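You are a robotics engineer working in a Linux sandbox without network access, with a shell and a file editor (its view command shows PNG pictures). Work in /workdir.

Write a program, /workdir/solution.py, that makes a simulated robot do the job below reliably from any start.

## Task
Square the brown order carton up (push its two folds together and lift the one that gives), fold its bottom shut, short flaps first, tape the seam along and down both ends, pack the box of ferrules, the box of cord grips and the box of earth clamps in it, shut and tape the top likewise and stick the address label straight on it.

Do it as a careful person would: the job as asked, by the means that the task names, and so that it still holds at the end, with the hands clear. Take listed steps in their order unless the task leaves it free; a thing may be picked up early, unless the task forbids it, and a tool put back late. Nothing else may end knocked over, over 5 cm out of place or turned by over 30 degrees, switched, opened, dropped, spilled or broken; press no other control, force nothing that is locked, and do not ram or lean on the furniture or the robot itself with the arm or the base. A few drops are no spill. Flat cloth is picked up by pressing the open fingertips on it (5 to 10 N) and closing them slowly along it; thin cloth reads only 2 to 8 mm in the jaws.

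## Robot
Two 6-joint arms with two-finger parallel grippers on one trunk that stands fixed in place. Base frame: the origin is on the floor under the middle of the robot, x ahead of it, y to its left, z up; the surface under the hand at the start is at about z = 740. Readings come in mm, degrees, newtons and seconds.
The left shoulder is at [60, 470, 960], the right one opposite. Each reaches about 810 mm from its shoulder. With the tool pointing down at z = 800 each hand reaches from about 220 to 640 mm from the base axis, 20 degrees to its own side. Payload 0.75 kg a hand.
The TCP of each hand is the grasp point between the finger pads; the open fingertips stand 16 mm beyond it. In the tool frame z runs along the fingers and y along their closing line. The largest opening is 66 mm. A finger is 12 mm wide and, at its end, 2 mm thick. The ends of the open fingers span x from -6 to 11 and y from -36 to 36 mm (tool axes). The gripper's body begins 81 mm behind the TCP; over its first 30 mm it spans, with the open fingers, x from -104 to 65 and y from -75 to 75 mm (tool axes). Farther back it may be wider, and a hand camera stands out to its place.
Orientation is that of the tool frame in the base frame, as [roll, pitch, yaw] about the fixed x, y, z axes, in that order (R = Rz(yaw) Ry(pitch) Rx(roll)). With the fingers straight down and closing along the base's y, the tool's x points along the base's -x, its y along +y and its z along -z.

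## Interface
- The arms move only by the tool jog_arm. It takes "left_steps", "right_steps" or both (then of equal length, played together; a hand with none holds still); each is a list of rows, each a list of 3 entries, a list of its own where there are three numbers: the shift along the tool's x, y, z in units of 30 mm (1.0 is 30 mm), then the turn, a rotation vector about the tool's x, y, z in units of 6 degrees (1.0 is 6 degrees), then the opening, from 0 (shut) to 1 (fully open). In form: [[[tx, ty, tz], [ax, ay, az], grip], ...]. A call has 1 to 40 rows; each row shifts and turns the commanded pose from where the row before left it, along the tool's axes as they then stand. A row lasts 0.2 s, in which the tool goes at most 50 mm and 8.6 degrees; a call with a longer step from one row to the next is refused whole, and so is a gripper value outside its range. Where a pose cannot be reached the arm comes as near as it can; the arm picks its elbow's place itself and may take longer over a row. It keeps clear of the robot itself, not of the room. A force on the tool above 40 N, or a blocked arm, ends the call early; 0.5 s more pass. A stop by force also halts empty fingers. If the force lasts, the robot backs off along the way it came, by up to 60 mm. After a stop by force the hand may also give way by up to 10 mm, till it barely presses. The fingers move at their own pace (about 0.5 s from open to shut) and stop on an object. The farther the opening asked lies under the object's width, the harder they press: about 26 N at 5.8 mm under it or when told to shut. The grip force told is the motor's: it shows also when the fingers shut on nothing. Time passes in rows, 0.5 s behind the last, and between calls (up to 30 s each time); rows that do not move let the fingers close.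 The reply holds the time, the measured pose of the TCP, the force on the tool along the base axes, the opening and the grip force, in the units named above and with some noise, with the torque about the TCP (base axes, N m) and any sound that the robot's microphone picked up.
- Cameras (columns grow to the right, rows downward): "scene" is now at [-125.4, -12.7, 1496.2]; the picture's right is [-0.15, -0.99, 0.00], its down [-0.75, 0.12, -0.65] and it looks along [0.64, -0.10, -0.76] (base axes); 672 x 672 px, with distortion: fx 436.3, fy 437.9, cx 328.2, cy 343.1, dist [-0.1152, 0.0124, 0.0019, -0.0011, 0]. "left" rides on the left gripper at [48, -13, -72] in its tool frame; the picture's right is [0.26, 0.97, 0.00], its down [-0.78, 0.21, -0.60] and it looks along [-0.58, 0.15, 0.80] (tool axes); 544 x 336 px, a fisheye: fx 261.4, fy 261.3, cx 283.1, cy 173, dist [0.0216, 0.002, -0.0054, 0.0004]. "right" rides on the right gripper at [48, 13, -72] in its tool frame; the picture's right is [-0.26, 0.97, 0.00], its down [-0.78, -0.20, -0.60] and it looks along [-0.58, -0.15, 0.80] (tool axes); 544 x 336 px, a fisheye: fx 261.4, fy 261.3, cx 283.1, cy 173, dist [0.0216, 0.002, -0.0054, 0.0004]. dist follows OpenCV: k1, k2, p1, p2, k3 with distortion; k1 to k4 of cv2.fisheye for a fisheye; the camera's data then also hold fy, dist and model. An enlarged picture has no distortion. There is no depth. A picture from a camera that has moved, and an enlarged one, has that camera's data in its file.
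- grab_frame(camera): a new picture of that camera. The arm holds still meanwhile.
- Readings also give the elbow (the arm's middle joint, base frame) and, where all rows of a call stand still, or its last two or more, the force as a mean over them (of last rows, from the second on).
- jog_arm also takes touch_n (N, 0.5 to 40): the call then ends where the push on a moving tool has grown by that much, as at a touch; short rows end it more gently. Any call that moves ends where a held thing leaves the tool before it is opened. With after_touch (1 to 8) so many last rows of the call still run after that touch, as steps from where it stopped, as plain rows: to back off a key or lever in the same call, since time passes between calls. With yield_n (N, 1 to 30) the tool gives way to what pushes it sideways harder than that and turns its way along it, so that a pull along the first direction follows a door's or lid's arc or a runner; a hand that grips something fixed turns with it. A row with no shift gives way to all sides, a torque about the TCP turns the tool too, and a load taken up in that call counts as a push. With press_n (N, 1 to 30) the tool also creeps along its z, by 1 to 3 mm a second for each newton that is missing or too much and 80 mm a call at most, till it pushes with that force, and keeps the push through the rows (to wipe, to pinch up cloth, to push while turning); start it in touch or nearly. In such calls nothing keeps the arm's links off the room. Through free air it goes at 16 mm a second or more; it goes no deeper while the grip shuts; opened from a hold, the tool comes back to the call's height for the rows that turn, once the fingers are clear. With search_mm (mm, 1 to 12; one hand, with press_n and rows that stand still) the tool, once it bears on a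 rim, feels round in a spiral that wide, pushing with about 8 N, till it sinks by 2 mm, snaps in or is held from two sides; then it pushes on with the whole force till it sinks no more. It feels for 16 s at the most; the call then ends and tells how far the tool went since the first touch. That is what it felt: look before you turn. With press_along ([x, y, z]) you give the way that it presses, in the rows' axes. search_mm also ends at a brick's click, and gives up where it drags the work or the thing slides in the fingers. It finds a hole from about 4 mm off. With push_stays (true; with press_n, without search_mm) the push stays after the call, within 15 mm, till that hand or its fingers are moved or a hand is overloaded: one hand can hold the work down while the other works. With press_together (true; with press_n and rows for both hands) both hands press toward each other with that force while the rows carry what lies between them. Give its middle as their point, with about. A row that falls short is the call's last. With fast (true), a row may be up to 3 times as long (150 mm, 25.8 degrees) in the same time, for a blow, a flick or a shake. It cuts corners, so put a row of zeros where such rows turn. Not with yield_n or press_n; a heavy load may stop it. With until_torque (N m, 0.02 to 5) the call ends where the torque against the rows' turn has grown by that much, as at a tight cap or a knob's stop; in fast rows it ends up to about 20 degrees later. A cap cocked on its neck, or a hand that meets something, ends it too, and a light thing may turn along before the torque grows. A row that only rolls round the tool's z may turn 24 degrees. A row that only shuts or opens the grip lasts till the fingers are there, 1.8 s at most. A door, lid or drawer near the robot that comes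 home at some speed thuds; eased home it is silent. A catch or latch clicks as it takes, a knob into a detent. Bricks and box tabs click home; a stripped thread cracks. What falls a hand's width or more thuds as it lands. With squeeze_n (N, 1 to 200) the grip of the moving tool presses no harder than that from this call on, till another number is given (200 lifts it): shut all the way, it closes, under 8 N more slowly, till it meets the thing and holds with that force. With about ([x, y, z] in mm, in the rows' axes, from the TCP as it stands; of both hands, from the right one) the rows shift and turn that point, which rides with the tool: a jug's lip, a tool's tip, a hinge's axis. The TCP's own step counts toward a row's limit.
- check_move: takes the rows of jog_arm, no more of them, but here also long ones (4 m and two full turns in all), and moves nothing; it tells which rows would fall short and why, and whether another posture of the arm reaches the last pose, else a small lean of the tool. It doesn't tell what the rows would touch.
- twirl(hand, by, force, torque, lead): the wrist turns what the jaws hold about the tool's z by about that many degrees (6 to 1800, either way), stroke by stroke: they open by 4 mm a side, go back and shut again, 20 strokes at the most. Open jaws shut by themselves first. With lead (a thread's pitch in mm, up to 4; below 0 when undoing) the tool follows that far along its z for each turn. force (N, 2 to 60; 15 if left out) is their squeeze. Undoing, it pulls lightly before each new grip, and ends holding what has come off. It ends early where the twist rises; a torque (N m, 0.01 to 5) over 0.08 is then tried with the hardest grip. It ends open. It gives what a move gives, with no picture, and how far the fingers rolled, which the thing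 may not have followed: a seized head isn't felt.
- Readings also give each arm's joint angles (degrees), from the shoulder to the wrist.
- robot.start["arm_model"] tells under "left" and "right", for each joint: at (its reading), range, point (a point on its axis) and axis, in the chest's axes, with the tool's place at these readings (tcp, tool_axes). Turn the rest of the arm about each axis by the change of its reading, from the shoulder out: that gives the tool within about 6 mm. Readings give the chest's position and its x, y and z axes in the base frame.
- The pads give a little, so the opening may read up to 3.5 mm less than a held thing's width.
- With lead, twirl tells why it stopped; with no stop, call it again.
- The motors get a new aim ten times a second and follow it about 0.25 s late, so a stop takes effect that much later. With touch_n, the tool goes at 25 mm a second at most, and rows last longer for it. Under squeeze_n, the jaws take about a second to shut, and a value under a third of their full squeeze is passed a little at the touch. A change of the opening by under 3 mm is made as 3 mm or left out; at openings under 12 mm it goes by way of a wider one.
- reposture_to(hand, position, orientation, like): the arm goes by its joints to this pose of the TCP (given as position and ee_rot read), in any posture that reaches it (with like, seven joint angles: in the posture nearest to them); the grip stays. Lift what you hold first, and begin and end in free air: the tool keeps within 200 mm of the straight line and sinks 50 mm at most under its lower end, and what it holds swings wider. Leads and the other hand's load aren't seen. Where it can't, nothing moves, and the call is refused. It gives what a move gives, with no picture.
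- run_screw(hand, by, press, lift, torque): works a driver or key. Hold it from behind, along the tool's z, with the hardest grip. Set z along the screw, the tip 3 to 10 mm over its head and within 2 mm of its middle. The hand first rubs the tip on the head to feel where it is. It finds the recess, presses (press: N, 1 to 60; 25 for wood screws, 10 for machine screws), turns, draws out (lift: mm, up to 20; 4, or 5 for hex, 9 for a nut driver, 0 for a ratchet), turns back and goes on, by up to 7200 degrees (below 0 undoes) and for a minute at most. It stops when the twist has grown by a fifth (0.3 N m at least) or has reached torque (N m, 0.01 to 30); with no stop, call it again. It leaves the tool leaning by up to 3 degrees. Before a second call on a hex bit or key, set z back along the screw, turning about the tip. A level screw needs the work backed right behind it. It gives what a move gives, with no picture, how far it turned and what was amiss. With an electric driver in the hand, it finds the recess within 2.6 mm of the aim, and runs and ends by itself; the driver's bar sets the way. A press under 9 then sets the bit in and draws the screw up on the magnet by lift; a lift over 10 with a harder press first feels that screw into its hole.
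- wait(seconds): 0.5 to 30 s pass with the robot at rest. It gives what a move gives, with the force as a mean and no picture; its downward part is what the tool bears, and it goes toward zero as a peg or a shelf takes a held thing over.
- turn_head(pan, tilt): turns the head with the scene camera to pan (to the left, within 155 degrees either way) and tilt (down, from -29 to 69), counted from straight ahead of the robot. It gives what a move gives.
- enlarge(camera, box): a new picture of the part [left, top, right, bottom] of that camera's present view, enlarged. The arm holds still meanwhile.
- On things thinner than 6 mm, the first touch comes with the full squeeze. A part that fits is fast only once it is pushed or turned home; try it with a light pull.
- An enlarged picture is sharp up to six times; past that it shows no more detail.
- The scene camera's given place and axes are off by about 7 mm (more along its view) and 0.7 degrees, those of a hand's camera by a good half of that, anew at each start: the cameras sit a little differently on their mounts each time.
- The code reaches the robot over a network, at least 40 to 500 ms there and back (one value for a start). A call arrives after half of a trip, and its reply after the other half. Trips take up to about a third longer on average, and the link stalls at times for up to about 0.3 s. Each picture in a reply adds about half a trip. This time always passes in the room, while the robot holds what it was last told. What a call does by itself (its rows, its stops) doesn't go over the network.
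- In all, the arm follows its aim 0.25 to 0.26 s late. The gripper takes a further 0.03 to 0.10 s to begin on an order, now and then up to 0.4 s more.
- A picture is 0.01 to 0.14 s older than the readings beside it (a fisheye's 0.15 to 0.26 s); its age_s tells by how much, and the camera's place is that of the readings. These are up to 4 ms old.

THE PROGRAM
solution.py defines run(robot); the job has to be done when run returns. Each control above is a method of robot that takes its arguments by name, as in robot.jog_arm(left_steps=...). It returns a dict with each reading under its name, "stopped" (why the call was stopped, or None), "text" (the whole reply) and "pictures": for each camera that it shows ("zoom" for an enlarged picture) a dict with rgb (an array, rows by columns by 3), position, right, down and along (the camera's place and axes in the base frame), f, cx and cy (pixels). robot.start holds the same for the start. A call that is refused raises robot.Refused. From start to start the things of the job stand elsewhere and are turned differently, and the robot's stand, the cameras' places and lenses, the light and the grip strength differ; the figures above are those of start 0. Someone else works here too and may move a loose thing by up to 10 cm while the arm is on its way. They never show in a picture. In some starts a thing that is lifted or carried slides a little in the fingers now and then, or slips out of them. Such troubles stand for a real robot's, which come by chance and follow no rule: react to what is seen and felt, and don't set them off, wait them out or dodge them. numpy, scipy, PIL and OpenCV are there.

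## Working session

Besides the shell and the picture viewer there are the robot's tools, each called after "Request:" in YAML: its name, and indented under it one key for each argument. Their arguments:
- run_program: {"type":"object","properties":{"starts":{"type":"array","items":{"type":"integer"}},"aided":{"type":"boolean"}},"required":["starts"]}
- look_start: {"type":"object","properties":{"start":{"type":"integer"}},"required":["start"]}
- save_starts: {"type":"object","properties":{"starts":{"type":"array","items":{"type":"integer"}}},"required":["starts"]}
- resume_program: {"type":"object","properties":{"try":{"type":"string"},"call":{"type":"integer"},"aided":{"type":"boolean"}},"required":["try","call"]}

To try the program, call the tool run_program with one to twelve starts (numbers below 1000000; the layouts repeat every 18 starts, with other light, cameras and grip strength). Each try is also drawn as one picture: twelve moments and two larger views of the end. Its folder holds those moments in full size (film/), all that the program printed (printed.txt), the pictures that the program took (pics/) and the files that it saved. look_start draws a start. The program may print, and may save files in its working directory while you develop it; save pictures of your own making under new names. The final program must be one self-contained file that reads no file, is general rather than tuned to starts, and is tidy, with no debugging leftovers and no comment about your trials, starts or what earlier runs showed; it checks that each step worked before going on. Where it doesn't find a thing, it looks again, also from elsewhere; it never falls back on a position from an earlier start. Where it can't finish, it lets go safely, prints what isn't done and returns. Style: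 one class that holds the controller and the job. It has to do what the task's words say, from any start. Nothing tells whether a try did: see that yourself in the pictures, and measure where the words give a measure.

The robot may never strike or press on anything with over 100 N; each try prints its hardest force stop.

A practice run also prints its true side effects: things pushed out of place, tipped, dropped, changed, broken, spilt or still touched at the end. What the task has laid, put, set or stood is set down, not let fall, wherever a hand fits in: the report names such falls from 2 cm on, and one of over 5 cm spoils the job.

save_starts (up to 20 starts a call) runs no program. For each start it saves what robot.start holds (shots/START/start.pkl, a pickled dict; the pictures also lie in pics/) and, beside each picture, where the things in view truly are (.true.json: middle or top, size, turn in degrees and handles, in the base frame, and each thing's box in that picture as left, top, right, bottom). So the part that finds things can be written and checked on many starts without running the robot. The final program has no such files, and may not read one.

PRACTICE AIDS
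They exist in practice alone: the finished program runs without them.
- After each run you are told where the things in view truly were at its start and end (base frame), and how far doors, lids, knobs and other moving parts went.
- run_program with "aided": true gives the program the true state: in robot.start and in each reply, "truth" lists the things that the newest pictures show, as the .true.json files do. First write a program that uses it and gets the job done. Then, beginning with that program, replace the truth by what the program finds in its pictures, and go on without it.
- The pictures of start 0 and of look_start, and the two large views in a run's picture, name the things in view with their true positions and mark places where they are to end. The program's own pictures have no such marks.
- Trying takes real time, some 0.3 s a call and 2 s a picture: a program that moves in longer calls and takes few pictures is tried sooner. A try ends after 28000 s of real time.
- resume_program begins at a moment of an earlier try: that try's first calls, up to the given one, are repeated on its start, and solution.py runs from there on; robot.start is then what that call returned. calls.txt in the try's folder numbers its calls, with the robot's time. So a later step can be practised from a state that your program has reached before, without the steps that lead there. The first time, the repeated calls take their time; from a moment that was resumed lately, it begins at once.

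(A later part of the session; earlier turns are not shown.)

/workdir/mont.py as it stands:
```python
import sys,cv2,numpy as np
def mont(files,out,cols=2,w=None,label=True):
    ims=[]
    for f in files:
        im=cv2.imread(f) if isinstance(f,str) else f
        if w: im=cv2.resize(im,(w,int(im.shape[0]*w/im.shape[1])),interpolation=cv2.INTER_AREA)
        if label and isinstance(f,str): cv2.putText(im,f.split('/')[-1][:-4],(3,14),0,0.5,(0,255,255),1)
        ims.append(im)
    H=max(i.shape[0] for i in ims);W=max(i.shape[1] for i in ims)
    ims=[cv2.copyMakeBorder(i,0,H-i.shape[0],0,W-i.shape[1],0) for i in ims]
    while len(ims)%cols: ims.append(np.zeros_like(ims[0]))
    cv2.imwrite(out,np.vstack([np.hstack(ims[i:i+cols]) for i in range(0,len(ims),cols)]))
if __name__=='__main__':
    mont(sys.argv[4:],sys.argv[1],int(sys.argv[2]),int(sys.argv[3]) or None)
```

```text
truly, at the start (base frame, mm): brown order carton middle [381.0, -152.0, 742.0], turned -91.0 degrees; box of ferrules middle [359.0, 42.0, 765.0], turned -88.0 degrees; brown order carton inside top [331.0, -151.0, 813.0], turned -91.0 degrees; box of cord grips middle [451.0, 41.0, 766.0], turned -95.0 degrees; box of earth clamps middle [543.0, 40.0, 764.0], turned -89.0 degrees; address label middle [509.0, 208.0, 815.0], turned -97.0 degrees; brown order carton back top flap middle [469.0, -294.0, 751.0], turned to 0.0 degrees (shut 90.0, open 0.0); brown order carton back wall middle [378.0, -292.0, 751.0], turned to 178.0 degrees (shut 90.0, open 0.0); brown order carton back bottom flap middle [286.0, -290.0, 751.0], turned to 0.0 degrees (shut 90.0, open 0.0); brown order carton front top flap middle [472.0, -154.0, 742.0], turned to 0.0 degrees (shut 90.0, open 0.0); brown order carton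 left top flap middle [469.0, -124.0, 748.0], turned to 0.0 degrees (shut 90.0, open 0.0); brown order carton left wall middle [382.0, -122.0, 748.0], turned to 2.0 degrees (shut 90.0, open 0.0); green tape gun middle [486.0, -535.0, 769.0], turned -1.0 degrees; brown order carton front bottom flap middle [290.0, -150.0, 742.0], turned to 0.0 degrees (shut 90.0, open 0.0); brown order carton left bottom flap middle [294.0, -120.0, 748.0], turned to 0.0 degrees (shut 90.0, open 0.0); carton leaflet middle [750.0, -195.0, 873.0], turned -96.0 degrees
truly, at the end (base frame, mm): brown order carton middle [347.0, -104.0, 797.0], turned -7.0 degrees; box of ferrules middle [413.0, -199.0, 768.0], turned 85.0 degrees; brown order carton inside top [338.0, -175.0, 748.0], turned -7.0 degrees; box of cord grips middle [354.0, -194.0, 768.0], turned 86.0 degrees; box of earth clamps middle [291.0, -175.0, 767.0], turned 82.0 degrees; address label middle [344.0, -145.0, 855.0], turned -97.0 degrees; brown order carton back top flap middle [340.0, -212.0, 853.0], turned to 89.6 degrees (shut 90.0, open 0.0); brown order carton back wall middle [335.0, -247.0, 797.0], turned to 92.8 degrees (shut 90.0, open 0.0); green tape gun middle [485.0, -531.0, 769.0], turned 0.0 degrees; brown order carton right top flap middle [406.0, -185.0, 849.0], turned to 90.0 degrees (shut 90.0, open 0.0); brown order carton left top flap middle [275.0, -166.0, 849.0], turned to 90.0 degrees (shut 90.0, open 0.0); brown order carton front top flap middle [342.0, -139.0, 853.0], turned to 90.3 degrees (shut 90.0, open 0.0); orange work t-shirt middle [573.0, 469.0, 780.0], its own corners (two of the hem, then the upper outer ends) [[451.0, 472.0, 742.0], [582.0, 481.0, 742.0], [475.0, 356.0, 749.0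], [488.0, 533.0, 741.0]], the middle of its top edge [688.0, 443.0, 745.0], 14% lying open; brown order carton right wall middle [442.0, -188.0, 797.0], turned to 87.2 degrees (shut 90.0, open 0.0); brown order carton left wall middle [240.0, -163.0, 797.0], turned to 87.2 degrees (shut 90.0, open 0.0); brown order carton back bottom flap middle [340.0, -212.0, 742.0], turned to 90.0 degrees (shut 90.0, open 0.0)
truly, parts that move: brown order carton back top flap turns from 90 (shut) to 0 (open) degrees: 0 at the start, -0.3 to 90.4 on the way, 89.6 at the end; brown order carton back wall turns from 90 (shut) to 0 (open) degrees: 178 at the start, 45 to 178 on the way, 92.8 at the end; brown order carton back bottom flap turns from 90 (shut) to 0 (open) degrees: 0 at the start, -9.5 to 90.8 on the way, 90 at the end; brown order carton front top flap turns from 90 (shut) to 0 (open) degrees: 0 at the start, -9.8 to 90.4 on the way, 90.3 at the end; brown order carton left top flap turns from 90 (shut) to 0 (open) degrees: 0 at the start, -1.4 to 150 on the way, 90 at the end; brown order carton left wall turns from 90 (shut) to 0 (open) degrees: 2 at the start, 2 to 135.1 on the way, 87.2 at the end; brown order carton front bottom flap turns from 90 (shut) to 0 (open) degrees: 0 at the start, -0.3 to 90.5 on the way, 90 at the end; brown order carton left bottom flap turns from 90 (shut) to 0 (open) degrees: 0 at the start, 0 to 159.9 on the way, 89.7 at the end
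The carton is packed, taped and labelled.

start 105: the program ran to its end; ended at 1659 s after 678 calls; force stops 0; side effects: none; picture: runs/107_start105/film.png
truly, at the start (base frame, mm): box of ferrules middle [364.0, 34.0, 765.0], turned 1.0 degrees; brown order carton inside top [473.0, -144.0, 813.0], turned -102.0 degrees; box of cord grips middle [367.0, 126.0, 766.0], turned -6.0 degrees; box of earth clamps middle [371.0, 218.0, 764.0], turned 0.0 degrees; address label middle [555.0, 249.0, 815.0], turned -101.0 degrees; order tray middle [367.0, 126.0, 745.0], turned -2.0 degrees; brown order carton front bottom flap middle [433.0, -135.0, 742.0], turned to 0.0 degrees (shut 90.0, open 0.0); brown order carton left bottom flap middle [443.0, -106.0, 748.0], turned to 0.0 degrees (shut 90.0, open 0.0); brown order carton back bottom flap middle [403.0, -272.0, 751.0], turned to 0.0 degrees (shut 90.0, open 0.0); brown order carton left wall middle [528.0, -125.0, 748.0], turned to 2.0 degrees (shut 90.0, open 0.0); brown order carton back wall middle [492.0, -291.0, 751.0], turned to 178.0 degrees (shut 90.0, open 0.0); label feeder middle [587.0, 243.0, 777.0], turned -101.0 degrees; brown order carton left top flap middle [614.0, -144.0, 748.0], turned to 0.0 degrees (shut 90.0, open 0.0); brown order carton front top flap middle [611.0, -174.0, 742.0], turned to 0.0 degrees (shut 90.0, open 0.0); brown order carton back top flap middle [582.0, -311.0, 751.0], turned to 0.0 degrees (shut 90.0, open 0.0)
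truly, at the end (base frame, mm): brown order carton middle [355.0, -100.0, 797.0], turned -5.0 degrees; box of ferrules middle [424.0, -192.0, 768.0], turned -94.0 degrees; brown order carton inside top [349.0, -172.0, 748.0], turned -5.0 degrees; box of cord grips middle [368.0, -187.0, 768.0], turned 86.0 degrees; box of earth clamps middle [302.0, -178.0, 767.0], turned -91.0 degrees; address label middle [555.0, 249.0, 815.0], turned -101.0 degrees; brown order carton back top flap middle [348.0, -208.0, 853.0], turned to 89.8 degrees (shut 90.0, open 0.0); green tape gun middle [445.0, -509.0, 769.0], turned 9.0 degrees; brown order carton back wall middle [345.0, -244.0, 797.0], turned to 91.4 degrees (shut 90.0, open 0.0); brown order carton left top flap middle [284.0, -165.0, 848.0], turned to 92.2 degrees (shut 90.0, open 0.0); brown order carton front top flap middle [352.0, -136.0, 853.0], turned to 90.4 degrees (shut 90.0, open 0.0); brown order carton left wall middle [249.0, -162.0, 797.0], turned to 88.6 degrees (shut 90.0, open 0.0); brown order carton back bottom flap middle [348.0, -208.0, 742.0], turned to 90.1 degrees (shut 90.0, open 0.0); orange work t-shirt middle [623.0, 469.0, 780.0], its own corners (two of the hem, then the upper outer ends) [[501.0, 472.0, 742.0], [632.0, 481.0, 742.0], [525.0, 356.0, 749.0], [538.0, 533.0, 741.0]], the middle of its top edge [738.0, 443.0, 745.0], 14% lying open; brown order carton left bottom flap middle [284.0, -165.0, 745.0], turned to 89.7 degrees (shut 90.0, open 0.0)
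truly, parts that move: brown order carton front bottom flap turns from 90 (shut) to 0 (open) degrees: 0 at the start, 0 to 90.6 on the way, 90.1 at the end; brown order carton left bottom flap turns from 90 (shut) to 0 (open) degrees: 0 at the start, 0 to 163.8 on the way, 89.7 at the end; brown order carton back bottom flap turns from 90 (shut) to 0 (open) degrees: 0 at the start, -8.5 to 91.1 on the way, 90.1 at the end; brown order carton left wall turns from 90 (shut) to 0 (open) degrees: 2 at the start, 2 to 135 on the way, 88.6 at the end; brown order carton back wall turns from 90 (shut) to 0 (open) degrees: 178 at the start, 45 to 178 on the way, 91.4 at the end; brown order carton left top flap turns from 90 (shut) to 0 (open) degrees: 0 at the start, -2.6 to 150.1 on the way, 92.2 at the end; brown order carton front top flap turns from 90 (shut) to 0 (open) degrees: 0 at the start, -7.6 to 90.9 on the way, 90.4 at the end; brown order carton back top flap turns from 90 (shut) to 0 (open) degrees: 0 at the start, 0 to 90.6 on the way, 89.8 at the end
the label is out of reach
the label is out of reach
the label is out of reach
Not done: sticking the label on

start 97: the program ran to its end; ended at 1624 s after 670 calls; force stops 0; side effects: none; picture: runs/107_start97/film.png
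truly, at the start (base frame, mm): box of ferrules middle [299.0, 65.0, 765.0], turned -87.0 degrees; brown order carton inside top [399.0, -137.0, 813.0], turned -95.0 degrees; box of cord grips middle [391.0, 65.0, 766.0], turned -94.0 degrees; box of earth clamps middle [483.0, 65.0, 764.0], turned -88.0 degrees; address label middle [477.0, 228.0, 815.0], turned -87.0 degrees; brown order carton back bottom flap middle [346.0, -273.0, 751.0], turned to 0.0 degrees (shut 90.0, open 0.0); brown order carton back wall middle [437.0, -281.0, 751.0], turned to 178.0 degrees (shut 90.0, open 0.0); order tray middle [391.0, 65.0, 745.0], turned -90.0 degrees; brown order carton front bottom flap middle [357.0, -134.0, 742.0], turned to 0.0 degrees (shut 90.0, open 0.0); brown order carton left bottom flap middle [364.0, -104.0, 748.0], turned to 0.0 degrees (shut 90.0, open 0.0); brown order carton left wall middle [451.0, -112.0, 748.0], turned to 2.0 degrees (shut 90.0, open 0.0); brown order carton back top flap middle [528.0, -288.0, 751.0], turned to 0.0 degrees (shut 90.0, open 0.0); brown order carton front top flap middle [539.0, -149.0, 742.0], turned to 0.0 degrees (shut 90.0, open 0.0); brown order carton left top flap middle [538.0, -119.0, 748.0], turned to 0.0 degrees (shut 90.0, open 0.0); label feeder middle [510.0, 230.0, 777.0], turned -87.0 degrees; green tape gun middle [421.0, -535.0, 769.0], turned 1.0 degrees
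truly, at the end (base frame, mm): brown order carton middle [358.0, -76.0, 797.0], turned -6.0 degrees; box of ferrules middle [427.0, -169.0, 768.0], turned 87.0 degrees; brown order carton inside top [350.0, -147.0, 748.0], turned -6.0 degrees; box of cord grips middle [369.0, -167.0, 768.0], turned 87.0 degrees; box of earth clamps middle [309.0, -153.0, 767.0], turned -93.0 degrees; address label middle [352.0, -116.0, 855.0], turned -96.0 degrees; green tape gun middle [418.0, -531.0, 769.0], turned 0.0 degrees; brown order carton back top flap middle [353.0, -184.0, 853.0], turned to 89.4 degrees (shut 90.0, open 0.0); brown order carton back wall middle [349.0, -219.0, 797.0], turned to 92.7 degrees (shut 90.0, open 0.0); brown order carton left top flap middle [288.0, -139.0, 849.0], turned to 90.0 degrees (shut 90.0, open 0.0); brown order carton right top flap middle [419.0, -156.0, 849.0], turned to 90.0 degrees (shut 90.0, open 0.0); orange work t-shirt middle [573.0, 469.0, 780.0], its own corners (two of the hem, then the upper outer ends) [[451.0, 472.0, 742.0], [582.0, 481.0, 742.0], [475.0, 356.0, 749.0], [487.0, 533.0, 741.0]], the middle of its top edge [688.0, 443.0, 745.0], 14% lying open; brown order carton front top flap middle [354.0, -111.0, 853.0], turned to 90.3 degrees (shut 90.0, open 0.0); brown order carton left wall middle [252.0, -137.0, 797.0], turned to 87.3 degrees (shut 90.0, open 0.0); brown order carton back bottom flap middle [353.0, -184.0, 742.0], turned to 90.0 degrees (shut 90.0, open 0.0); label feeder middle [510.0, 230.0, 777.0], turned -87.0 degrees
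truly, parts that move: brown order carton back bottom flap turns from 90 (shut) to 0 (open) degrees: 0 at the start, -10.4 to 90.8 on the way, 90 at the end; brown order carton back wall turns from 90 (shut) to 0 (open) degrees: 178 at the start, 45 to 178 on the way, 92.7 at the end; brown order carton front bottom flap turns from 90 (shut) to 0 (open) degrees: 0 at the start, 0 to 90.5 on the way, 90 at the end; brown order carton left bottom flap turns from 90 (shut) to 0 (open) degrees: 0 at the start, 0 to 160.2 on the way, 89.7 at the end; brown order carton left wall turns from 90 (shut) to 0 (open) degrees: 2 at the start, 2 to 135.1 on the way, 87.3 at the end; brown order carton back top flap turns from 90 (shut) to 0 (open) degrees: 0 at the start, -1 to 90.4 on the way, 89.4 at the end; brown order carton front top flap turns from 90 (shut) to 0 (open) degrees: 0 at the start, -8.1 to 90.5 on the way, 90.3 at the end; brown order carton left top flap turns from 90 (shut) to 0 (open) degrees: 0 at the start, 0 to 150.2 on the way, 90 at the end
The carton is packed, taped and labelled.

start 90: the program ran to its end; ended at 1690 s after 712 calls; force stops 0; side effects: none; picture: runs/107_start90/film.png
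truly, at the start (base frame, mm): brown order carton middle [408.0, -176.0, 742.0], turned -93.0 degrees; box of ferrules middle [296.0, 17.0, 765.0], turned -86.0 degrees; brown order carton inside top [358.0, -173.0, 813.0], turned -93.0 degrees; box of cord grips middle [388.0, 19.0, 766.0], turned -93.0 degrees; box of earth clamps middle [480.0, 20.0, 764.0], turned -87.0 degrees; address label middle [477.0, 186.0, 815.0], turned -93.0 degrees; brown order carton back top flap middle [492.0, -320.0, 751.0], turned to 0.0 degrees (shut 90.0, open 0.0); brown order carton back wall middle [401.0, -315.0, 751.0], turned to 178.0 degrees (shut 90.0, open 0.0); green tape gun middle [485.0, -535.0, 769.0], turned 3.0 degrees; brown order carton back bottom flap middle [309.0, -311.0, 751.0], turned to 0.0 degrees (shut 90.0, open 0.0); order tray middle [388.0, 19.0, 745.0], turned -89.0 degrees; brown order carton front top flap middle [499.0, -180.0, 742.0], turned to 0.0 degrees (shut 90.0, open 0.0); carton leaflet middle [693.0, -195.0, 873.0], turned -95.0 degrees; brown order carton left top flap middle [497.0, -150.0, 748.0], turned to 0.0 degrees (shut 90.0, open 0.0); brown order carton left wall middle [409.0, -146.0, 748.0], turned to 2.0 degrees (shut 90.0, open 0.0); label feeder middle [510.0, 185.0, 777.0], turned -93.0 degrees
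truly, at the end (base frame, mm): brown order carton middle [377.0, -88.0, 797.0], turned -10.0 degrees; box of ferrules middle [438.0, -187.0, 768.0], turned 83.0 degrees; brown order carton inside top [364.0, -159.0, 748.0], turned -10.0 degrees; box of cord grips middle [381.0, -178.0, 768.0], turned 83.0 degrees; box of earth clamps middle [320.0, -162.0, 767.0], turned 84.0 degrees; address label middle [373.0, -128.0, 855.0], turned -101.0 degrees; brown order carton back top flap middle [364.0, -195.0, 853.0], turned to 89.3 degrees (shut 90.0, open 0.0); brown order carton back wall middle [358.0, -231.0, 797.0], turned to 92.7 degrees (shut 90.0, open 0.0); green tape gun middle [486.0, -535.0, 769.0], turned 2.0 degrees; brown order carton right top flap middle [432.0, -173.0, 849.0], turned to 90.0 degrees (shut 90.0, open 0.0); brown order carton left top flap middle [302.0, -146.0, 849.0], turned to 90.1 degrees (shut 90.0, open 0.0); orange work t-shirt middle [573.0, 419.0, 780.0], its own corners (two of the hem, then the upper outer ends) [[451.0, 422.0, 742.0], [582.0, 431.0, 742.0], [475.0, 306.0, 749.0], [488.0, 483.0, 741.0]], the middle of its top edge [688.0, 393.0, 745.0], 14% lying open; brown order carton front top flap middle [370.0, -123.0, 853.0], turned to 90.3 degrees (shut 90.0, open 0.0); brown order carton left wall middle [267.0, -141.0, 797.0], turned to 87.3 degrees (shut 90.0, open 0.0); brown order carton right wall middle [467.0, -177.0, 797.0], turned to 87.3 degrees (shut 90.0, open 0.0); brown order carton back bottom flap middle [364.0, -195.0, 742.0], turned to 90.0 degrees (shut 90.0, open 0.0)
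truly, parts that move: brown order carton back top flap turns from 90 (shut) to 0 (open) degrees: 0 at the start, -1.9 to 90.4 on the way, 89.3 at the end; brown order carton back wall turns from 90 (shut) to 0 (open) degrees: 178 at the start, 45 to 178 on the way, 92.7 at the end; brown order carton back bottom flap turns from 90 (shut) to 0 (open) degrees: 0 at the start, -11.1 to 90.9 on the way, 90 at the end; brown order carton front top flap turns from 90 (shut) to 0 (open) degrees: 0 at the start, -8.8 to 90.5 on the way, 90.3 at the end; brown order carton left top flap turns from 90 (shut) to 0 (open) degrees: 0 at the start, -2 to 150.4 on the way, 90.1 at the end; brown order carton left wall turns from 90 (shut) to 0 (open) degrees: 2 at the start, 2 to 135.1 on the way, 87.3 at the end; brown order carton front bottom flap turns from 90 (shut) to 0 (open) degrees: 0 at the start, 0 to 90.5 on the way, 90 at the end; brown order carton right bottom flap turns from 90 (shut) to 0 (open) degrees: -0 at the start, -0 to 163.4 on the way, 89.7 at the end
The carton is packed, taped and labelled.
```

View /workdir/runs/107_start94/film.png

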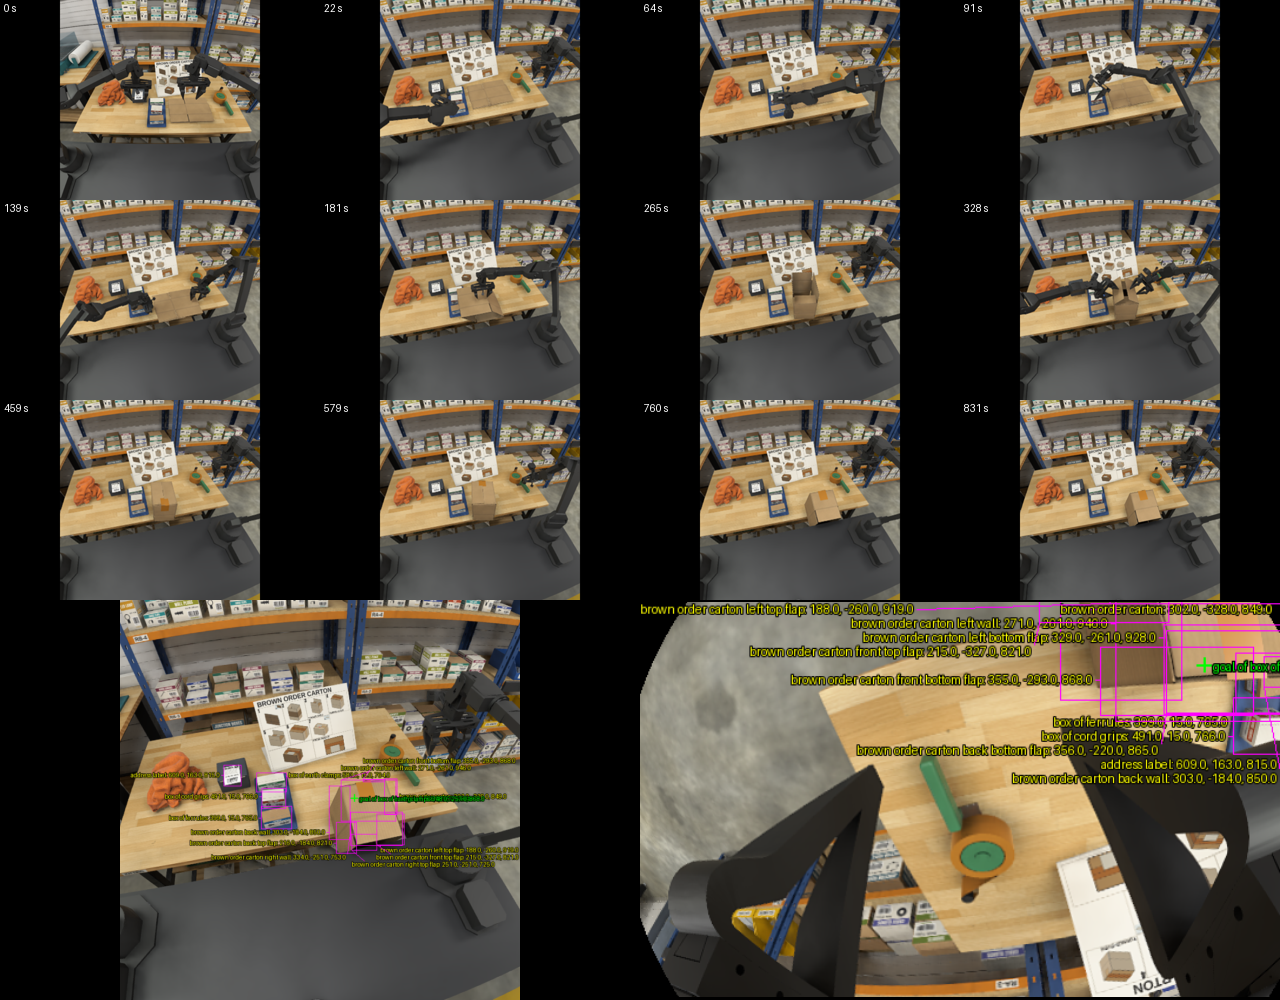

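```bash
cd /workdir; cat src/i_turn.py; tail -32 runs/107_start94/calls.txt | tr '\n' ';'; ls runs/107_start94/pics | tail -30 | tr '\n' ' '
```

```text
    # ------------------------------------------------------------------ turning and shifting the carton

    def squeeze_poses(self, spot, yaw, tipped, gap, squeeze=0, skew=0):
        """The shut fingertips of both hands on the long walls, either side of a spot."""
        lean = 5 if self.carton['lie'] == 'upright' else 0
        left, axle = heading(yaw + 90), heading(yaw + skew + 94)
        return {hand: (spot + side * (73.5 + gap) * left,
                       spin((tipped + 5) * axle) @ frame(-side * cosd(lean) * axle - sind(lean) * Z, -Z), 0,
                       squeeze * (0.15 * Z - side * left)) for hand, side in SIDE.items()}

    def carry(self, back, height, *way):
        """Squeezes the long walls between both hands' fingertips and takes them through (place, yaw, tipped forward)."""
        def beside(carton, up, gap, squeeze=0):
            spot = level(carton['centre'] - back * heading(carton['yaw']), TABLE + height)
            for skew in np.linspace(0, 5 - carton['yaw'], 6):
                if all(in_reach(hand, *pose[:2], True) for hand, pose in poses(spot, carton['yaw'], 0, -6, 0, skew).items()):
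                    break
            return poses(spot + up * Z, carton['yaw'], 0, gap, squeeze, skew)

        poses = self.squeeze_poses
        carton = self.approach(self.locate, lambda carton: {
            hand: (*pose[:3], True) for hand, pose in beside(carton, 10, 30).items()}, self.carton)
        self.move(10, **beside(carton, 0, 10))
        self.settle(*SIDE)
        self.move(4, rest=2, **beside(carton, 0, -1.5, 6))
        self.move(7, 4, rest=2, **{hand: [poses(*point, -1.5, 6)[hand] for point in way] for hand in SIDE})
        end, yaw, tipped = way[-1]
        self.move(6, **poses(end + 2 * Z, yaw, tipped, 12))
        self.move(15, **poses(end + 60 * Z, yaw, 0.9 * tipped, 30))
        self.park()

    def shift(self, site, yaw, within):
        """Slides the standing carton to a site, unless it is there."""
        for _ in range(3):
            carton = self.locate()
            if norm(carton['centre'] - site) < within and abs(carton['yaw'] - yaw) < max(within / 4, 5):
                return
            height = {'legs': 125, 'upright': 105}[carton['lie']]
            self.carry(0, height, (level(site, TABLE + height), yaw, 0))
            self.carton = dict(self.carton, centre=site, yaw=yaw)
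        raise RuntimeError('the carton is not where the work needs it')

    def swivel(self, facing, turn):
        """Turns the carton clockwise with a fingertip of each hand, on the wall that faces some way and the opposite one."""
        def poses(carton, turned, gap, up=0):
            normal = facing + wrap(carton['yaw'] - facing, 90) - turned
            half, aside = (103.5, 44) if abs(wrap(carton['yaw'] - facing, 180)) < 45 else (73.5, 62)
            spot = (half + gap) * heading(normal) + aside * heading(normal - 90)
            middle = level(carton['centre'], self.lid()[0][2] - 19 + up)
            return {'left': (middle + spot, frame(cosd(dip) * heading(-72 + turned / 12) - sind(dip) * Z, -Z), 0),
                    'right': (middle - spot, frame(sind(16) * heading(normal) - cosd(16) * Z, -X), 0)}

        dip = {'legs': 14, 'upright': 20}[self.carton['lie']]
        carton = self.approach(self.locate, lambda carton: {
            hand: (*pose, hand == 'left') for hand, pose in poses(carton, 0, 24, 50).items()}, self.carton)
        way = [poses(carton, 0, 20), *[poses(carton, turned, 3) for turned in np.linspace(0, turn, 10)],
               poses(carton, turn, 22), poses(carton, turn, 30, 60)]
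        self.move(8, **{hand: [both[hand] for both in way] for hand in SIDE})
        self.park()
        self.locate({'yaw': carton['yaw'] - turn}, {'yaw': carton['yaw'] - turn / 2}, {})

    def turn_round(self):
        """Brings the far end of the shut carton to the front."""
        site = self.taping_site()
        if self.locate()['yaw'] > -40 and self.carton['centre'][1] > self.tray_edge() - 138:
            self.shift(vec(site[0], self.tray_edge() - 150, 0), TAPING_YAW, 12)
        for _ in range(4):
            facing = 160 + wrap(self.carton['yaw'] - 160, 90)
            self.swivel(facing, min(facing - 90 - TAPING_YAW, self.carton['yaw'] + 180 - TAPING_YAW))
            if self.carton['yaw'] < TAPING_YAW - 160:
                self.note_carton(dict(self.carton, yaw=self.carton['yaw'] + 180))
                return
        raise RuntimeError('the carton does not turn round')

    def nearest_x(self):
        """How near the robot the carton can be tipped over and packed."""
        return max(335, self.near + 95)

    def turning_site(self):
        """A place and a heading at which both hands can turn the carton over, clear of the other things."""
        def room(site, yaw):
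            ahead, least = heading(yaw), np.inf
            for along, height, tipped, gap in ((16, 114, 90, 12), (16, 114, 90, -6), (35, 255, 90, -6), (35, 216, 81, 30),
                                               (-20, 122, 0, -6), (-20, 132, 0, 30)):
                for hand, pose in self.squeeze_poses(level(site + along * ahead, TABLE + height), yaw, tipped, gap).items():
                    q = inverse(hand, *pose[:2], True)
                    if q is None or q[2] < 15:
                        return -np.inf
                    least = min(least, self.gap(self.body(hand, q, 0), ('carton',)))
            return least

        best = vec(self.nearest_x(), np.clip(-235, self.tray_edge() - 216, self.tray_edge() - 192), 0)
        choices = [(best + vec(x, y, 0), yaw) for y in range(0, 81, 8) for x in (0, -12, 12, 24, 36) for yaw in (0, -3, -6, -9)]
        return max(choices, key=lambda choice: min(room(*choice), 5))

    def quarter_turn(self, height, lifted, landed, end, yaw):
        middle = level((self.carton['centre'] - 55 * heading(yaw) + end) / 2, TABLE + lifted - 30)
        self.carry(55, height, (middle, (self.carton['yaw'] + yaw) / 2, 40), (level(end, TABLE + lifted), yaw, 90),
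                   (level(end, TABLE + landed), yaw, 90))

    def see_lie(self, *states):
        """Finds the carton after a turn.  Either way up it has the same outline, but only bottom up it shows tape."""
        if self.locate(*states)['lie'] != 'side':
            self.carton = dict(self.carton, lie='legs', flaps=[90] * 4)
            if self.taped(np.arange(-80, 81, 10), (0,), (0,)).mean() < 0.4:
                self.locate(lie='upright', flaps=[0] * 4)

    def turn_over(self):
        self.locate()
        site, yaw = self.turning_site()
        upright = {'lie': 'upright', 'flaps': [0] * 4, 'centre': site, 'yaw': yaw}
        if self.carton['lie'] == 'legs':
            end = site + 35 * heading(yaw)
            self.quarter_turn(125.5, 255, 156, end, yaw)
            self.see_lie(dict(upright, lie='side', angle=180 - self.carton['angle'], centre=end), {}, upright)
        if self.carton['lie'] == 'side':
            self.quarter_turn(122, 230, 114, site + 16 * heading(yaw), yaw)
            self.see_lie(upright, {})
        if self.carton['lie'] != 'upright':
            raise RuntimeError('the carton is not upright')
353 760.7 s enlarge;354 764.1 s reposture_to;355 764.9 s reposture_to;356 772.4 s jog_arm;357 773.1 s reposture_to;358 773.9 s reposture_to;359 774.8 s jog_arm;360 775.6 s reposture_to;361 776.4 s jog_arm;362 779.1 s jog_arm;363 781.4 s jog_arm;364 782.2 s reposture_to;365 787.6 s jog_arm;366 788.4 s reposture_to;367 795.6 s jog_arm;368 795.7 s enlarge;369 796.1 s enlarge;370 799.5 s reposture_to;371 800.3 s reposture_to;372 807.7 s jog_arm;373 808.5 s reposture_to;374 809.2 s reposture_to;375 810.0 s jog_arm;376 810.8 s reposture_to;377 811.5 s reposture_to;378 812.3 s jog_arm;379 814.5 s jog_arm;380 816.9 s jog_arm;381 817.7 s reposture_to;382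 823.1 s jog_arm;383 823.9 s reposture_to;384 831.1 s jog_arm;313_zoom.json 313_zoom.png 315_zoom.json 315_zoom.png 324_zoom.json 324_zoom.png 325_zoom.json 325_zoom.png 329_zoom.json 329_zoom.png 365_zoom.json 365_zoom.png 366_zoom.json 366_zoom.png 367_zoom.json 367_zoom.png 371_zoom.json 371_zoom.png 382_zoom.json 382_zoom.png 383_zoom.json 383_zoom.png 400_zoom.json 400_zoom.png 401_zoom.json 401_zoom.png 417_zoom.json 417_zoom.png 418_zoom.json 418_zoom.png 
```

```bash
cd /workdir; python3 mont.py v/m.png 4 400 runs/107_start94/pics/{366,367,371,382,383,400,401,418}_zoom.png; cat src/e_survey.py; grep -n "near" src/[cdfg]_*.py | head -20
```

```text
    def colours(self, image):
        """Masks of the colours by which the things are known."""
        hue, saturation, value = self.hsv(image, 1)
        masks = {'blue': (abs(hue - 220) < 25) & (saturation > 0.35) & (value > 35),
                 'green': (abs(hue - 135) < 42) & (saturation > 0.28) & (value > 35),
                 'orange': (abs(hue - 29) < 12) & (saturation > 0.68) & (value > 60),
                 'white': (saturation < 0.3) & (value > 140),
                 'brown': (abs(hue - 31) < 12) & (abs(saturation - 0.45) < 0.17) & (value > 70),
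                 'wood': (abs(hue - 36) < 14) & (abs(saturation - 0.5) < 0.18) & (value > 70),
                 'dark': value < 95}
        return {name: mask.astype(np.float32) for name, mask in masks.items()}

    def blobs(self, mask, grid, least, bridge=3, thin=3):
        """The patches of a mask as arrays of places, the largest first, with holes filled and thin parts cut off."""
        solid = cv2.morphologyEx(mask.astype(np.uint8), cv2.MORPH_CLOSE, np.ones((bridge, bridge)))
        cv2.drawContours(solid, cv2.findContours(solid, cv2.RETR_EXTERNAL, cv2.CHAIN_APPROX_SIMPLE)[0], -1, 1, cv2.FILLED)
        _, labels, stats, _ = cv2.connectedComponentsWithStats(cv2.morphologyEx(solid, cv2.MORPH_OPEN, np.ones((thin, thin))))
        return [grid[labels == label] for label in np.argsort(-stats[1:, 4]) + 1 if stats[label, 4] >= least]

    def rectangle(self, places):
        """Middle, heading of the long side, length and width of the rectangle round some places."""
        middle, (first, second), yaw = cv2.minAreaRect(places[:, :2].astype(np.float32))
        return vec(*middle, places[0, 2]), wrap(yaw + 90 * (first < second), 180), max(first, second), min(first, second)

    def find_gun(self, views):
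        """The middle and heading of the lying tape gun, from its green hub and handle."""
        grid = self.table_grid(794)
        masks = self.colours(self.plan_view(views, grid))
        patches = self.blobs(masks['green'], grid, 1200)
        eye = views[0]['position']
        for hub, handle in itertools.permutations(patches[:6], 2):
            middle, _, length, width = self.rectangle(hub)
            rear = on_height(eye, handle - eye, 775).mean(0)
            if 45 < width and length < 85 and self.rectangle(handle)[2] > 90 and abs(norm((middle - rear)[:2]) - 130) < 22:
                yaw = bearing(hub.mean(0) - rear) - 10.4
                return {'centre': level(hub.mean(0) - spin(Z * yaw) @ vec(35, 7.5, 0), 769), 'yaw': yaw}
        return None

    def find_tray(self, views):
        grid = self.table_grid(748)
        for patch in self.blobs(self.colours(self.plan_view(views, grid))['blue'], grid, 5000, bridge=9):
            middle, yaw, length, width = self.rectangle(patch)
            if 230 < length < 330 and 120 < width < 175:
                return {'centre': middle, 'yaw': yaw}
        return None

    def find_label(self, views):
        """The middle of the label on its feeder and the heading from its free end into the feeder."""
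        grid = self.table_grid(815)
        masks = self.colours(self.plan_view(views, grid))
        for patch in self.blobs(masks['white'], grid, 3000, bridge=7, thin=7):
            middle, yaw, length, width = self.rectangle(patch)
            if abs(length - 100) < 12 and abs(width - 64) < 10:
                beside = middle + lattice((-15, 10, 35), (-43, 43), (0,)) @ spin(Z * yaw).T
                if self.colours(self.plan_view(views, beside[None]))['dark'].mean() > 0.5:
                    return {'centre': middle, 'yaw': yaw}
        return None

    def find_surroundings(self, views):
        """The table's near edge, and the leaflet and the cloth as obstacles."""
        grid = self.table_grid(step=2)
        masks = self.colours(self.plan_view(views, grid))
        lane = (grid[0, :, 1] > self.gun['centre'][1] + 100) & (grid[0, :, 1] < self.tray['centre'][1] - 100)
        self.near = grid[np.argmax(np.convolve(masks['wood'][:, lane].mean(1) > 0.8, np.ones(8), 'valid') == 8), 0, 0]
        for patch in self.blobs(masks['white'] * (grid[..., 0] > 480), grid, 1500)[:1]:
            ends = [patch[np.argmin(patch @ vec(1, side * 0.7, 0))] for side in (1, -1)]
            if norm(ends[1] - ends[0]) > 250:
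                yaw = bearing(ends[1] - ends[0]) - 90
                for back in (0, 30, 60, 90):
                    top = level((ends[0] + ends[1]) / 2 + (back + 60) * heading(yaw), 800 + 2.3 * back)
                    self.obstacles[f'leaflet {back}'] = (top, yaw, 60, 212)
        for patch in self.blobs(masks['orange'] * (grid[..., 1] > self.tray['centre'][1]), grid, 1000)[:1]:
            corner = patch.min(0)
            self.obstacles['cloth'] = (level(corner + (130, 120, 0), 832), 0, 142, 128)

    def white_balance(self, views):
        """The gains that give the bare table its usual colour."""
        image = self.plan_view(views, self.table_grid(step=4))
        wood = image[self.woody(image)]
        return WOOD / np.median(wood[wood.sum(1) > np.percentile(wood.sum(1), 45)], axis=0)

    def table_views(self):
        return [self.look(vec(450, y, TABLE), 250) for y in (-530, -240, 50, 340)]

    def mark_obstacles(self):
        self.obstacles['tray'] = (level(self.tray['centre'], 751), self.tray['yaw'], 145, 70)
        self.obstacles['feeder'] = (level(self.label['centre'] + 22 * heading(self.label['yaw']), 817),
                                    self.label['yaw'], 72, 61)
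        for name, top, *halves in (('roll', (35, 7.5, 29), 55, 55), ('handle', (-90, -16, 18), 65, 15),
                                   ('roller', (115, -35, 29), 40, 28)):
            self.obstacles[name] = (self.gun['centre'] + spin(self.gun['yaw'] * Z) @ top, self.gun['yaw'], *halves)

    def locate(self, *states, loose=None, reach=30, swing=12, **expected):
        """Finds the carton in one of some states, near where it is expected or else farther off."""
        guesses = [{**self.carton, **expected, **state} for state in states or [{}]]
        best = None
        for reach, swing in ((reach, swing), (130, 44)):
            view = self.look(level(guesses[0]['centre'], TABLE + (5 if guesses[0]['angle'] < 10 else 100)), 190 + reach)
            for guess in guesses:
                fit = self.fit_carton(view, guess, reach, swing, loose or {})
                best = fit if best is None or fit[1] > best[1] else best
                if best[1] > 0.33:
                    break
            if best[1] > 0.24:
                break
        if best[1] < 0.17:
            raise RuntimeError('the carton is not to be seen as expected')
        self.view = view
        return self.note_carton(best[0])

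    def note_carton(self, carton):
        self.carton = carton
        faces = carton_faces(self.carton)
        corners = np.vstack([faces[:, 0], faces[:, 0] + faces[:, 2], faces.sum(1)])
        extent = abs((corners - self.carton['centre']) @ spin(Z * self.carton['yaw'])).max(0)
        self.obstacles['carton'] = (level(self.carton['centre'], extent[2]), self.carton['yaw'], *extent[:2])
        return self.carton

    def learn_card(self):
        """Finds the flat carton by its edges and its usual hue, and notes the hue that it has in this light."""
        self.card_hue = 33.5
        view = self.look(level(self.carton['centre'], TABLE + 5), 320)
        self.carton = self.fit_carton(view, self.carton, 130, 32, {})[0]
        self.card_hue = float(np.median(self.hsv(view['rgb'], 1.5)[0][self.silhouette(view, carton_faces(self.carton)) > 0]))

    def survey(self):
        """Finds all things of the job and calibrates the arms against the scene camera."""
        self.park()
        for _ in range(3):
            line = vec(420, -120, 800) - self.robot.start['pictures']['scene']['position']
            self.robot.turn_head(pan=bearing(line), tilt=float(np.degrees(np.arcsin(-unit(line)[2]))))
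            self.overview = self.camera(self.robot.grab_frame(camera='scene')['pictures']['scene'])
            self.tint = self.tint * self.white_balance([dict(self.overview, rgb=self.overview['rgb'] * self.tint)])
            views = self.table_views()
            self.gun, self.tray, self.label = self.find_gun(views), self.find_tray(views), self.find_label(views)
            if not (self.gun and self.tray and self.label):
                continue
            self.carton = {'lie': 'tube', 'angle': 2, 'flaps': [0] * 4, 'yaw': 0,
                           'centre': level((self.gun['centre'] + self.tray['centre']) / 2, 0)}
            self.learn_card()
            if self.calibrate(views, self.locate()):
                break
        else:
            raise RuntimeError('the things of the job could not be made out')
        views = [dict(view, **{key: self.camera(self.overview, self.scene_error)[key] for key in ('position', 'axes')})
                 for view in views]
        self.gun, self.tray, self.label = (self.find_gun(views) or self.gun, self.find_tray(views) or self.tray,
                                           self.find_label(views) or self.label)
        self.gun_home = self.gun
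        self.find_surroundings(views)
        self.mark_obstacles()
        for name in BOXES:
            self.see_box(name)
        self.obstacles.pop('unknown', None)
        self.locate()

src/d_vision.py:81:        table = self.silhouette(view, np.array([(vec(self.near + 10, -700, TABLE), 500 * X, 1100 * Y)]))
src/f_square.py:8:        return vec(max(360, self.near + 92), min(-150, self.tray_edge() - 104), 0)
src/f_square.py:12:        site = vec(max(325, self.near + 105), self.tray_edge() - 228, 0)
```

View /workdir/v/m.png

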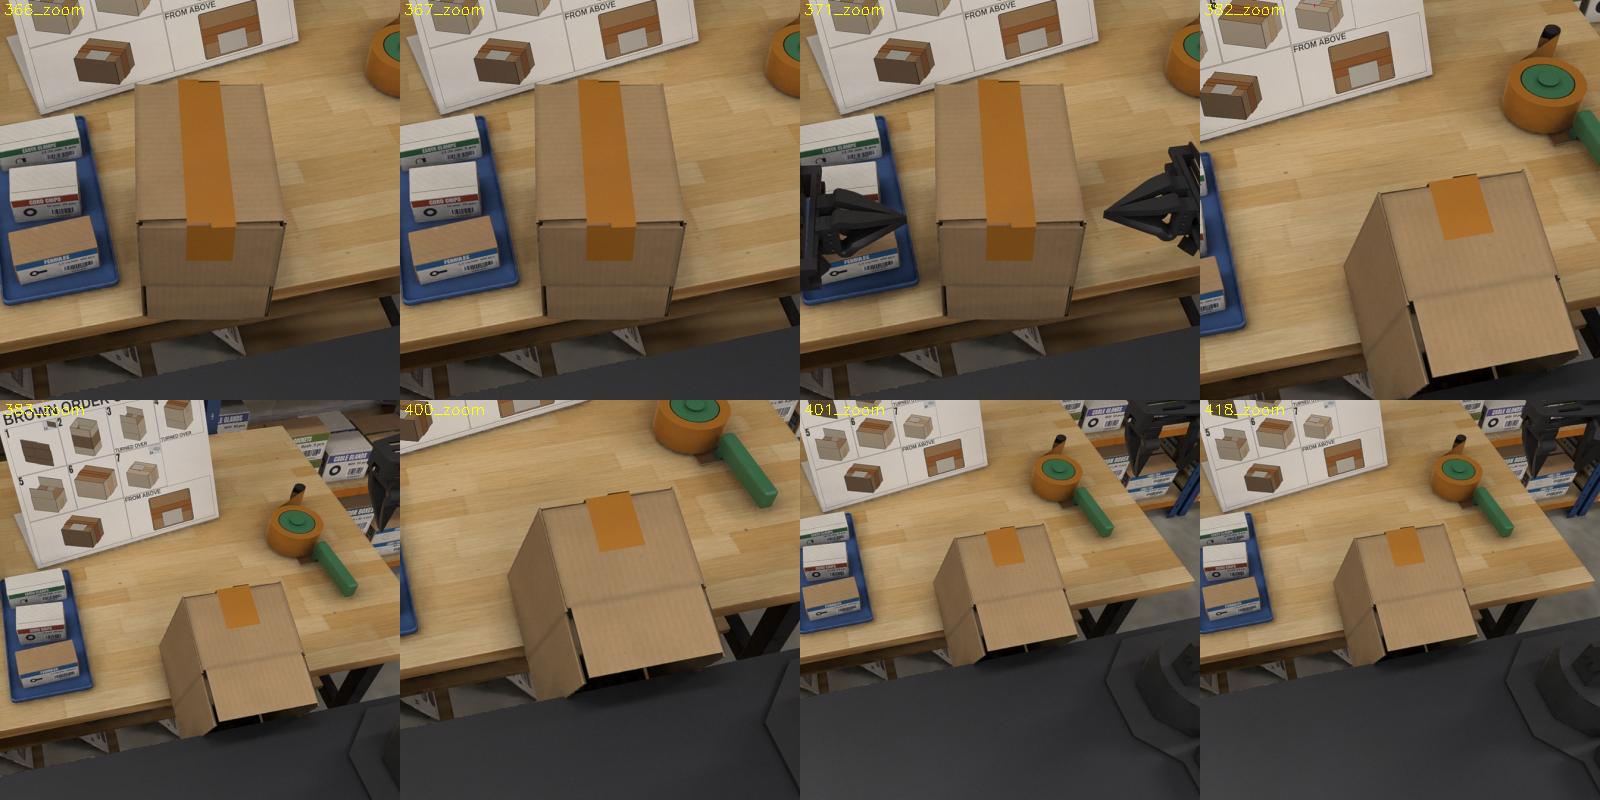

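```bash
cd /workdir; sed -n 1,60p src/c_calib.py; ls runs/107_start94/pics | head -30 | tr '\n' ' '; cat runs/107_start94/pics/006_scene.json 2>/dev/null; grep -n "def table_grid" -A8 job.py; grep -n "def plan_view" -A14 job.py;  grep -n "def woody" -A8 job.py; grep -n "def hsv" -A8 job.py
```

```text
    # ------------------------------------------------------------------ pictures and calibration

    def camera(self, picture, error=np.zeros(6)):
        axes = np.column_stack([picture['right'], picture['down'], picture['along']])
        return dict(picture, position=picture['position'] + error[:3], axes=spin(error[3:]) @ axes)

    def look(self, centre, radius):
        """An enlarged picture round a point, with true camera place and even colours."""
        pixel = project(self.overview, centre)
        half = radius * self.overview['f'] / norm(centre - self.overview['position'])
        size = self.overview['rgb'].shape[1::-1]
        box = np.clip(np.r_[pixel - half, pixel + half], 0, [*size, *size])
        reply = self.robot.enlarge(camera='scene', box=[int(edge) for edge in box])
        view = self.camera(reply['pictures']['zoom'], self.scene_error)
        view['rgb'] = (view['rgb'] * self.tint).astype(np.float32)
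        return view

    def look_by_hand(self, centre):
        """A picture from above a place, taken by the hand on that side."""
        hand = 'left' if centre[1] > -60 else 'right'
        outward = unit(level(centre - vec(60, 470 * SIDE[hand], 0), 0))
        slants = [frame(sind(tilt) * outward - cosd(tilt) * Z, -outward) for tilt in (-20, -5, 10, 25)]
        poses = [(level(centre, TABLE) + axes @ vec(85, 0, -270), axes, 66) for axes in slants]
        self.travel(**{hand: next((pose for pose in poses if in_reach(hand, *pose[:2])), poses[-1])})
        self.grip(hand, 66, rows=2)
        view = self.camera(self.robot.grab_frame(camera=hand)['pictures'][hand])
        (tip, axes), (read, read_axes) = self.pose(hand), forward(hand, self.joints(hand) - self.offset[hand])
        turn = axes @ read_axes.T
        view.update(position=tip + turn @ (view['position'] - read), axes=turn @ view['axes'], rgb=np.float32(view['rgb']))
        self.park(hand)
        return dict(view, rgb=np.float32(view['rgb'] * self.white_balance([view])))

    def looks(self, centre, *radii):
        """Ever wider views for a thing that was last seen at a place; with both hands free, also a view from above."""
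        for radius in radii:
            yield [self.look(centre, radius)]
        if not self.abroad():
            yield self.table_views()
            yield [self.look_by_hand(centre)]

    def plan_view(self, views, points):
        """The colours at points, blended from the views that show them."""
        total, weights = np.zeros(points.shape), np.zeros(points.shape[:-1])
        for view in views:
            pixels = project(view, points)
            inside = np.minimum(pixels, np.subtract(view['rgb'].shape[1::-1], 1) - pixels).min(-1)
            weight = np.clip(inside, 0, 200) ** 2 * ((points - view['position']) @ view['axes'][:, 2] > 20)
            total += sample(view['rgb'], pixels) * weight[..., None]
            weights += weight
        return (total / np.maximum(weights, 1e-9)[..., None]).astype(np.float32)

    def table_grid(self, z=TABLE, step=1):
        xs, ys = np.arange(190, 780, step), np.arange(-720, 520, step)
        return lattice(xs, ys, (z,)).reshape(len(xs), len(ys), 3)

    def woody(self, image):
        hue, saturation, value = self.hsv(image, 1)
        return (hue > 16) & (hue < 68) & (saturation > 0.14) & (saturation < 0.69) & (value > 75)

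    def grain(self, image):
000_left.json 000_left.png 000_right.json 000_right.png 000_scene.json 000_scene.png 006_scene.json 006_scene.png 007_zoom.json 007_zoom.png 008_zoom.json 008_zoom.png 009_zoom.json 009_zoom.png 010_zoom.json 010_zoom.png 011_zoom.json 011_zoom.png 012_zoom.json 012_zoom.png 016_left.json 016_left.png 020_left.json 020_left.png 023_left.json 023_left.png 027_left.json 027_left.png 031_left.json 031_left.png {"position": [-128.5, -17.4, 1493.3], "right": [-0.2165, -0.9763, 0.0], "down": [-0.7669, 0.1701, -0.6188], "along": [0.6041, -0.134, -0.7855], "f": 415.8, "cx": 328.2, "cy": 343.1, "fy": 417.4, "dist": [-0.1152, 0.0124, 0.0019, -0.0011, 0], "model": "radial", "age_s": 0.084}610:    def table_grid(self, z=TABLE, step=1):
611-        xs, ys = np.arange(190, 780, step), np.arange(-720, 520, step)
612-        return lattice(xs, ys, (z,)).reshape(len(xs), len(ys), 3)
613-
614-    def woody(self, image):
615-        hue, saturation, value = self.hsv(image, 1)
616-        return (hue > 16) & (hue < 68) & (saturation > 0.14) & (saturation < 0.69) & (value > 75)
617-
618-    def grain(self, image):
599:    def plan_view(self, views, points):
600-        """The colours at points, blended from the views that show them."""
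601-        total, weights = np.zeros(points.shape), np.zeros(points.shape[:-1])
602-        for view in views:
603-            pixels = project(view, points)
604-            inside = np.minimum(pixels, np.subtract(view['rgb'].shape[1::-1], 1) - pixels).min(-1)
605-            weight = np.clip(inside, 0, 200) ** 2 * ((points - view['position']) @ view['axes'][:, 2] > 20)
606-            total += sample(view['rgb'], pixels) * weight[..., None]
607-            weights += weight
608-        return (total / np.maximum(weights, 1e-9)[..., None]).astype(np.float32)
609-
610-    def table_grid(self, z=TABLE, step=1):
611-        xs, ys = np.arange(190, 780, step), np.arange(-720, 520, step)
612-        return lattice(xs, ys, (z,)).reshape(len(xs), len(ys), 3)
613-
614:    def woody(self, image):
615-        hue, saturation, value = self.hsv(image, 1)
616-        return (hue > 16) & (hue < 68) & (saturation > 0.14) & (saturation < 0.69) & (value > 75)
617-
618-    def grain(self, image):
619-        grey = np.log(image.mean(2) + 10)
620-        band = cv2.GaussianBlur(grey, (0, 0), 1.2) - cv2.GaussianBlur(grey, (0, 0), 6)
621-        return band / np.sqrt(cv2.GaussianBlur(band * band, (0, 0), 8) + 1e-5)
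622-
729:    def hsv(self, image, blur):
730-        return cv2.split(cv2.cvtColor(cv2.GaussianBlur(image, (0, 0), blur), cv2.COLOR_RGB2HSV))
731-
732-    def card_map(self, image):
733-        """1 on card and tape, -1 on other things, 0 where a hand or the platform is in the way; and where none is."""
734-        hue, saturation, value = self.hsv(image, 1.5)
735-        card = np.where((hue < 20) | (saturation < 0.3), -1, np.clip((self.card_hue + 1.3 - hue) / 0.8, -1, 1))
736-        black = cv2.morphologyEx(np.uint8((saturation < 0.27) & (value < 115)), cv2.MORPH_OPEN, np.ones((5, 5)))
737-        clear = np.float32(1 - cv2.dilate(black, np.ones((11, 11))))
```

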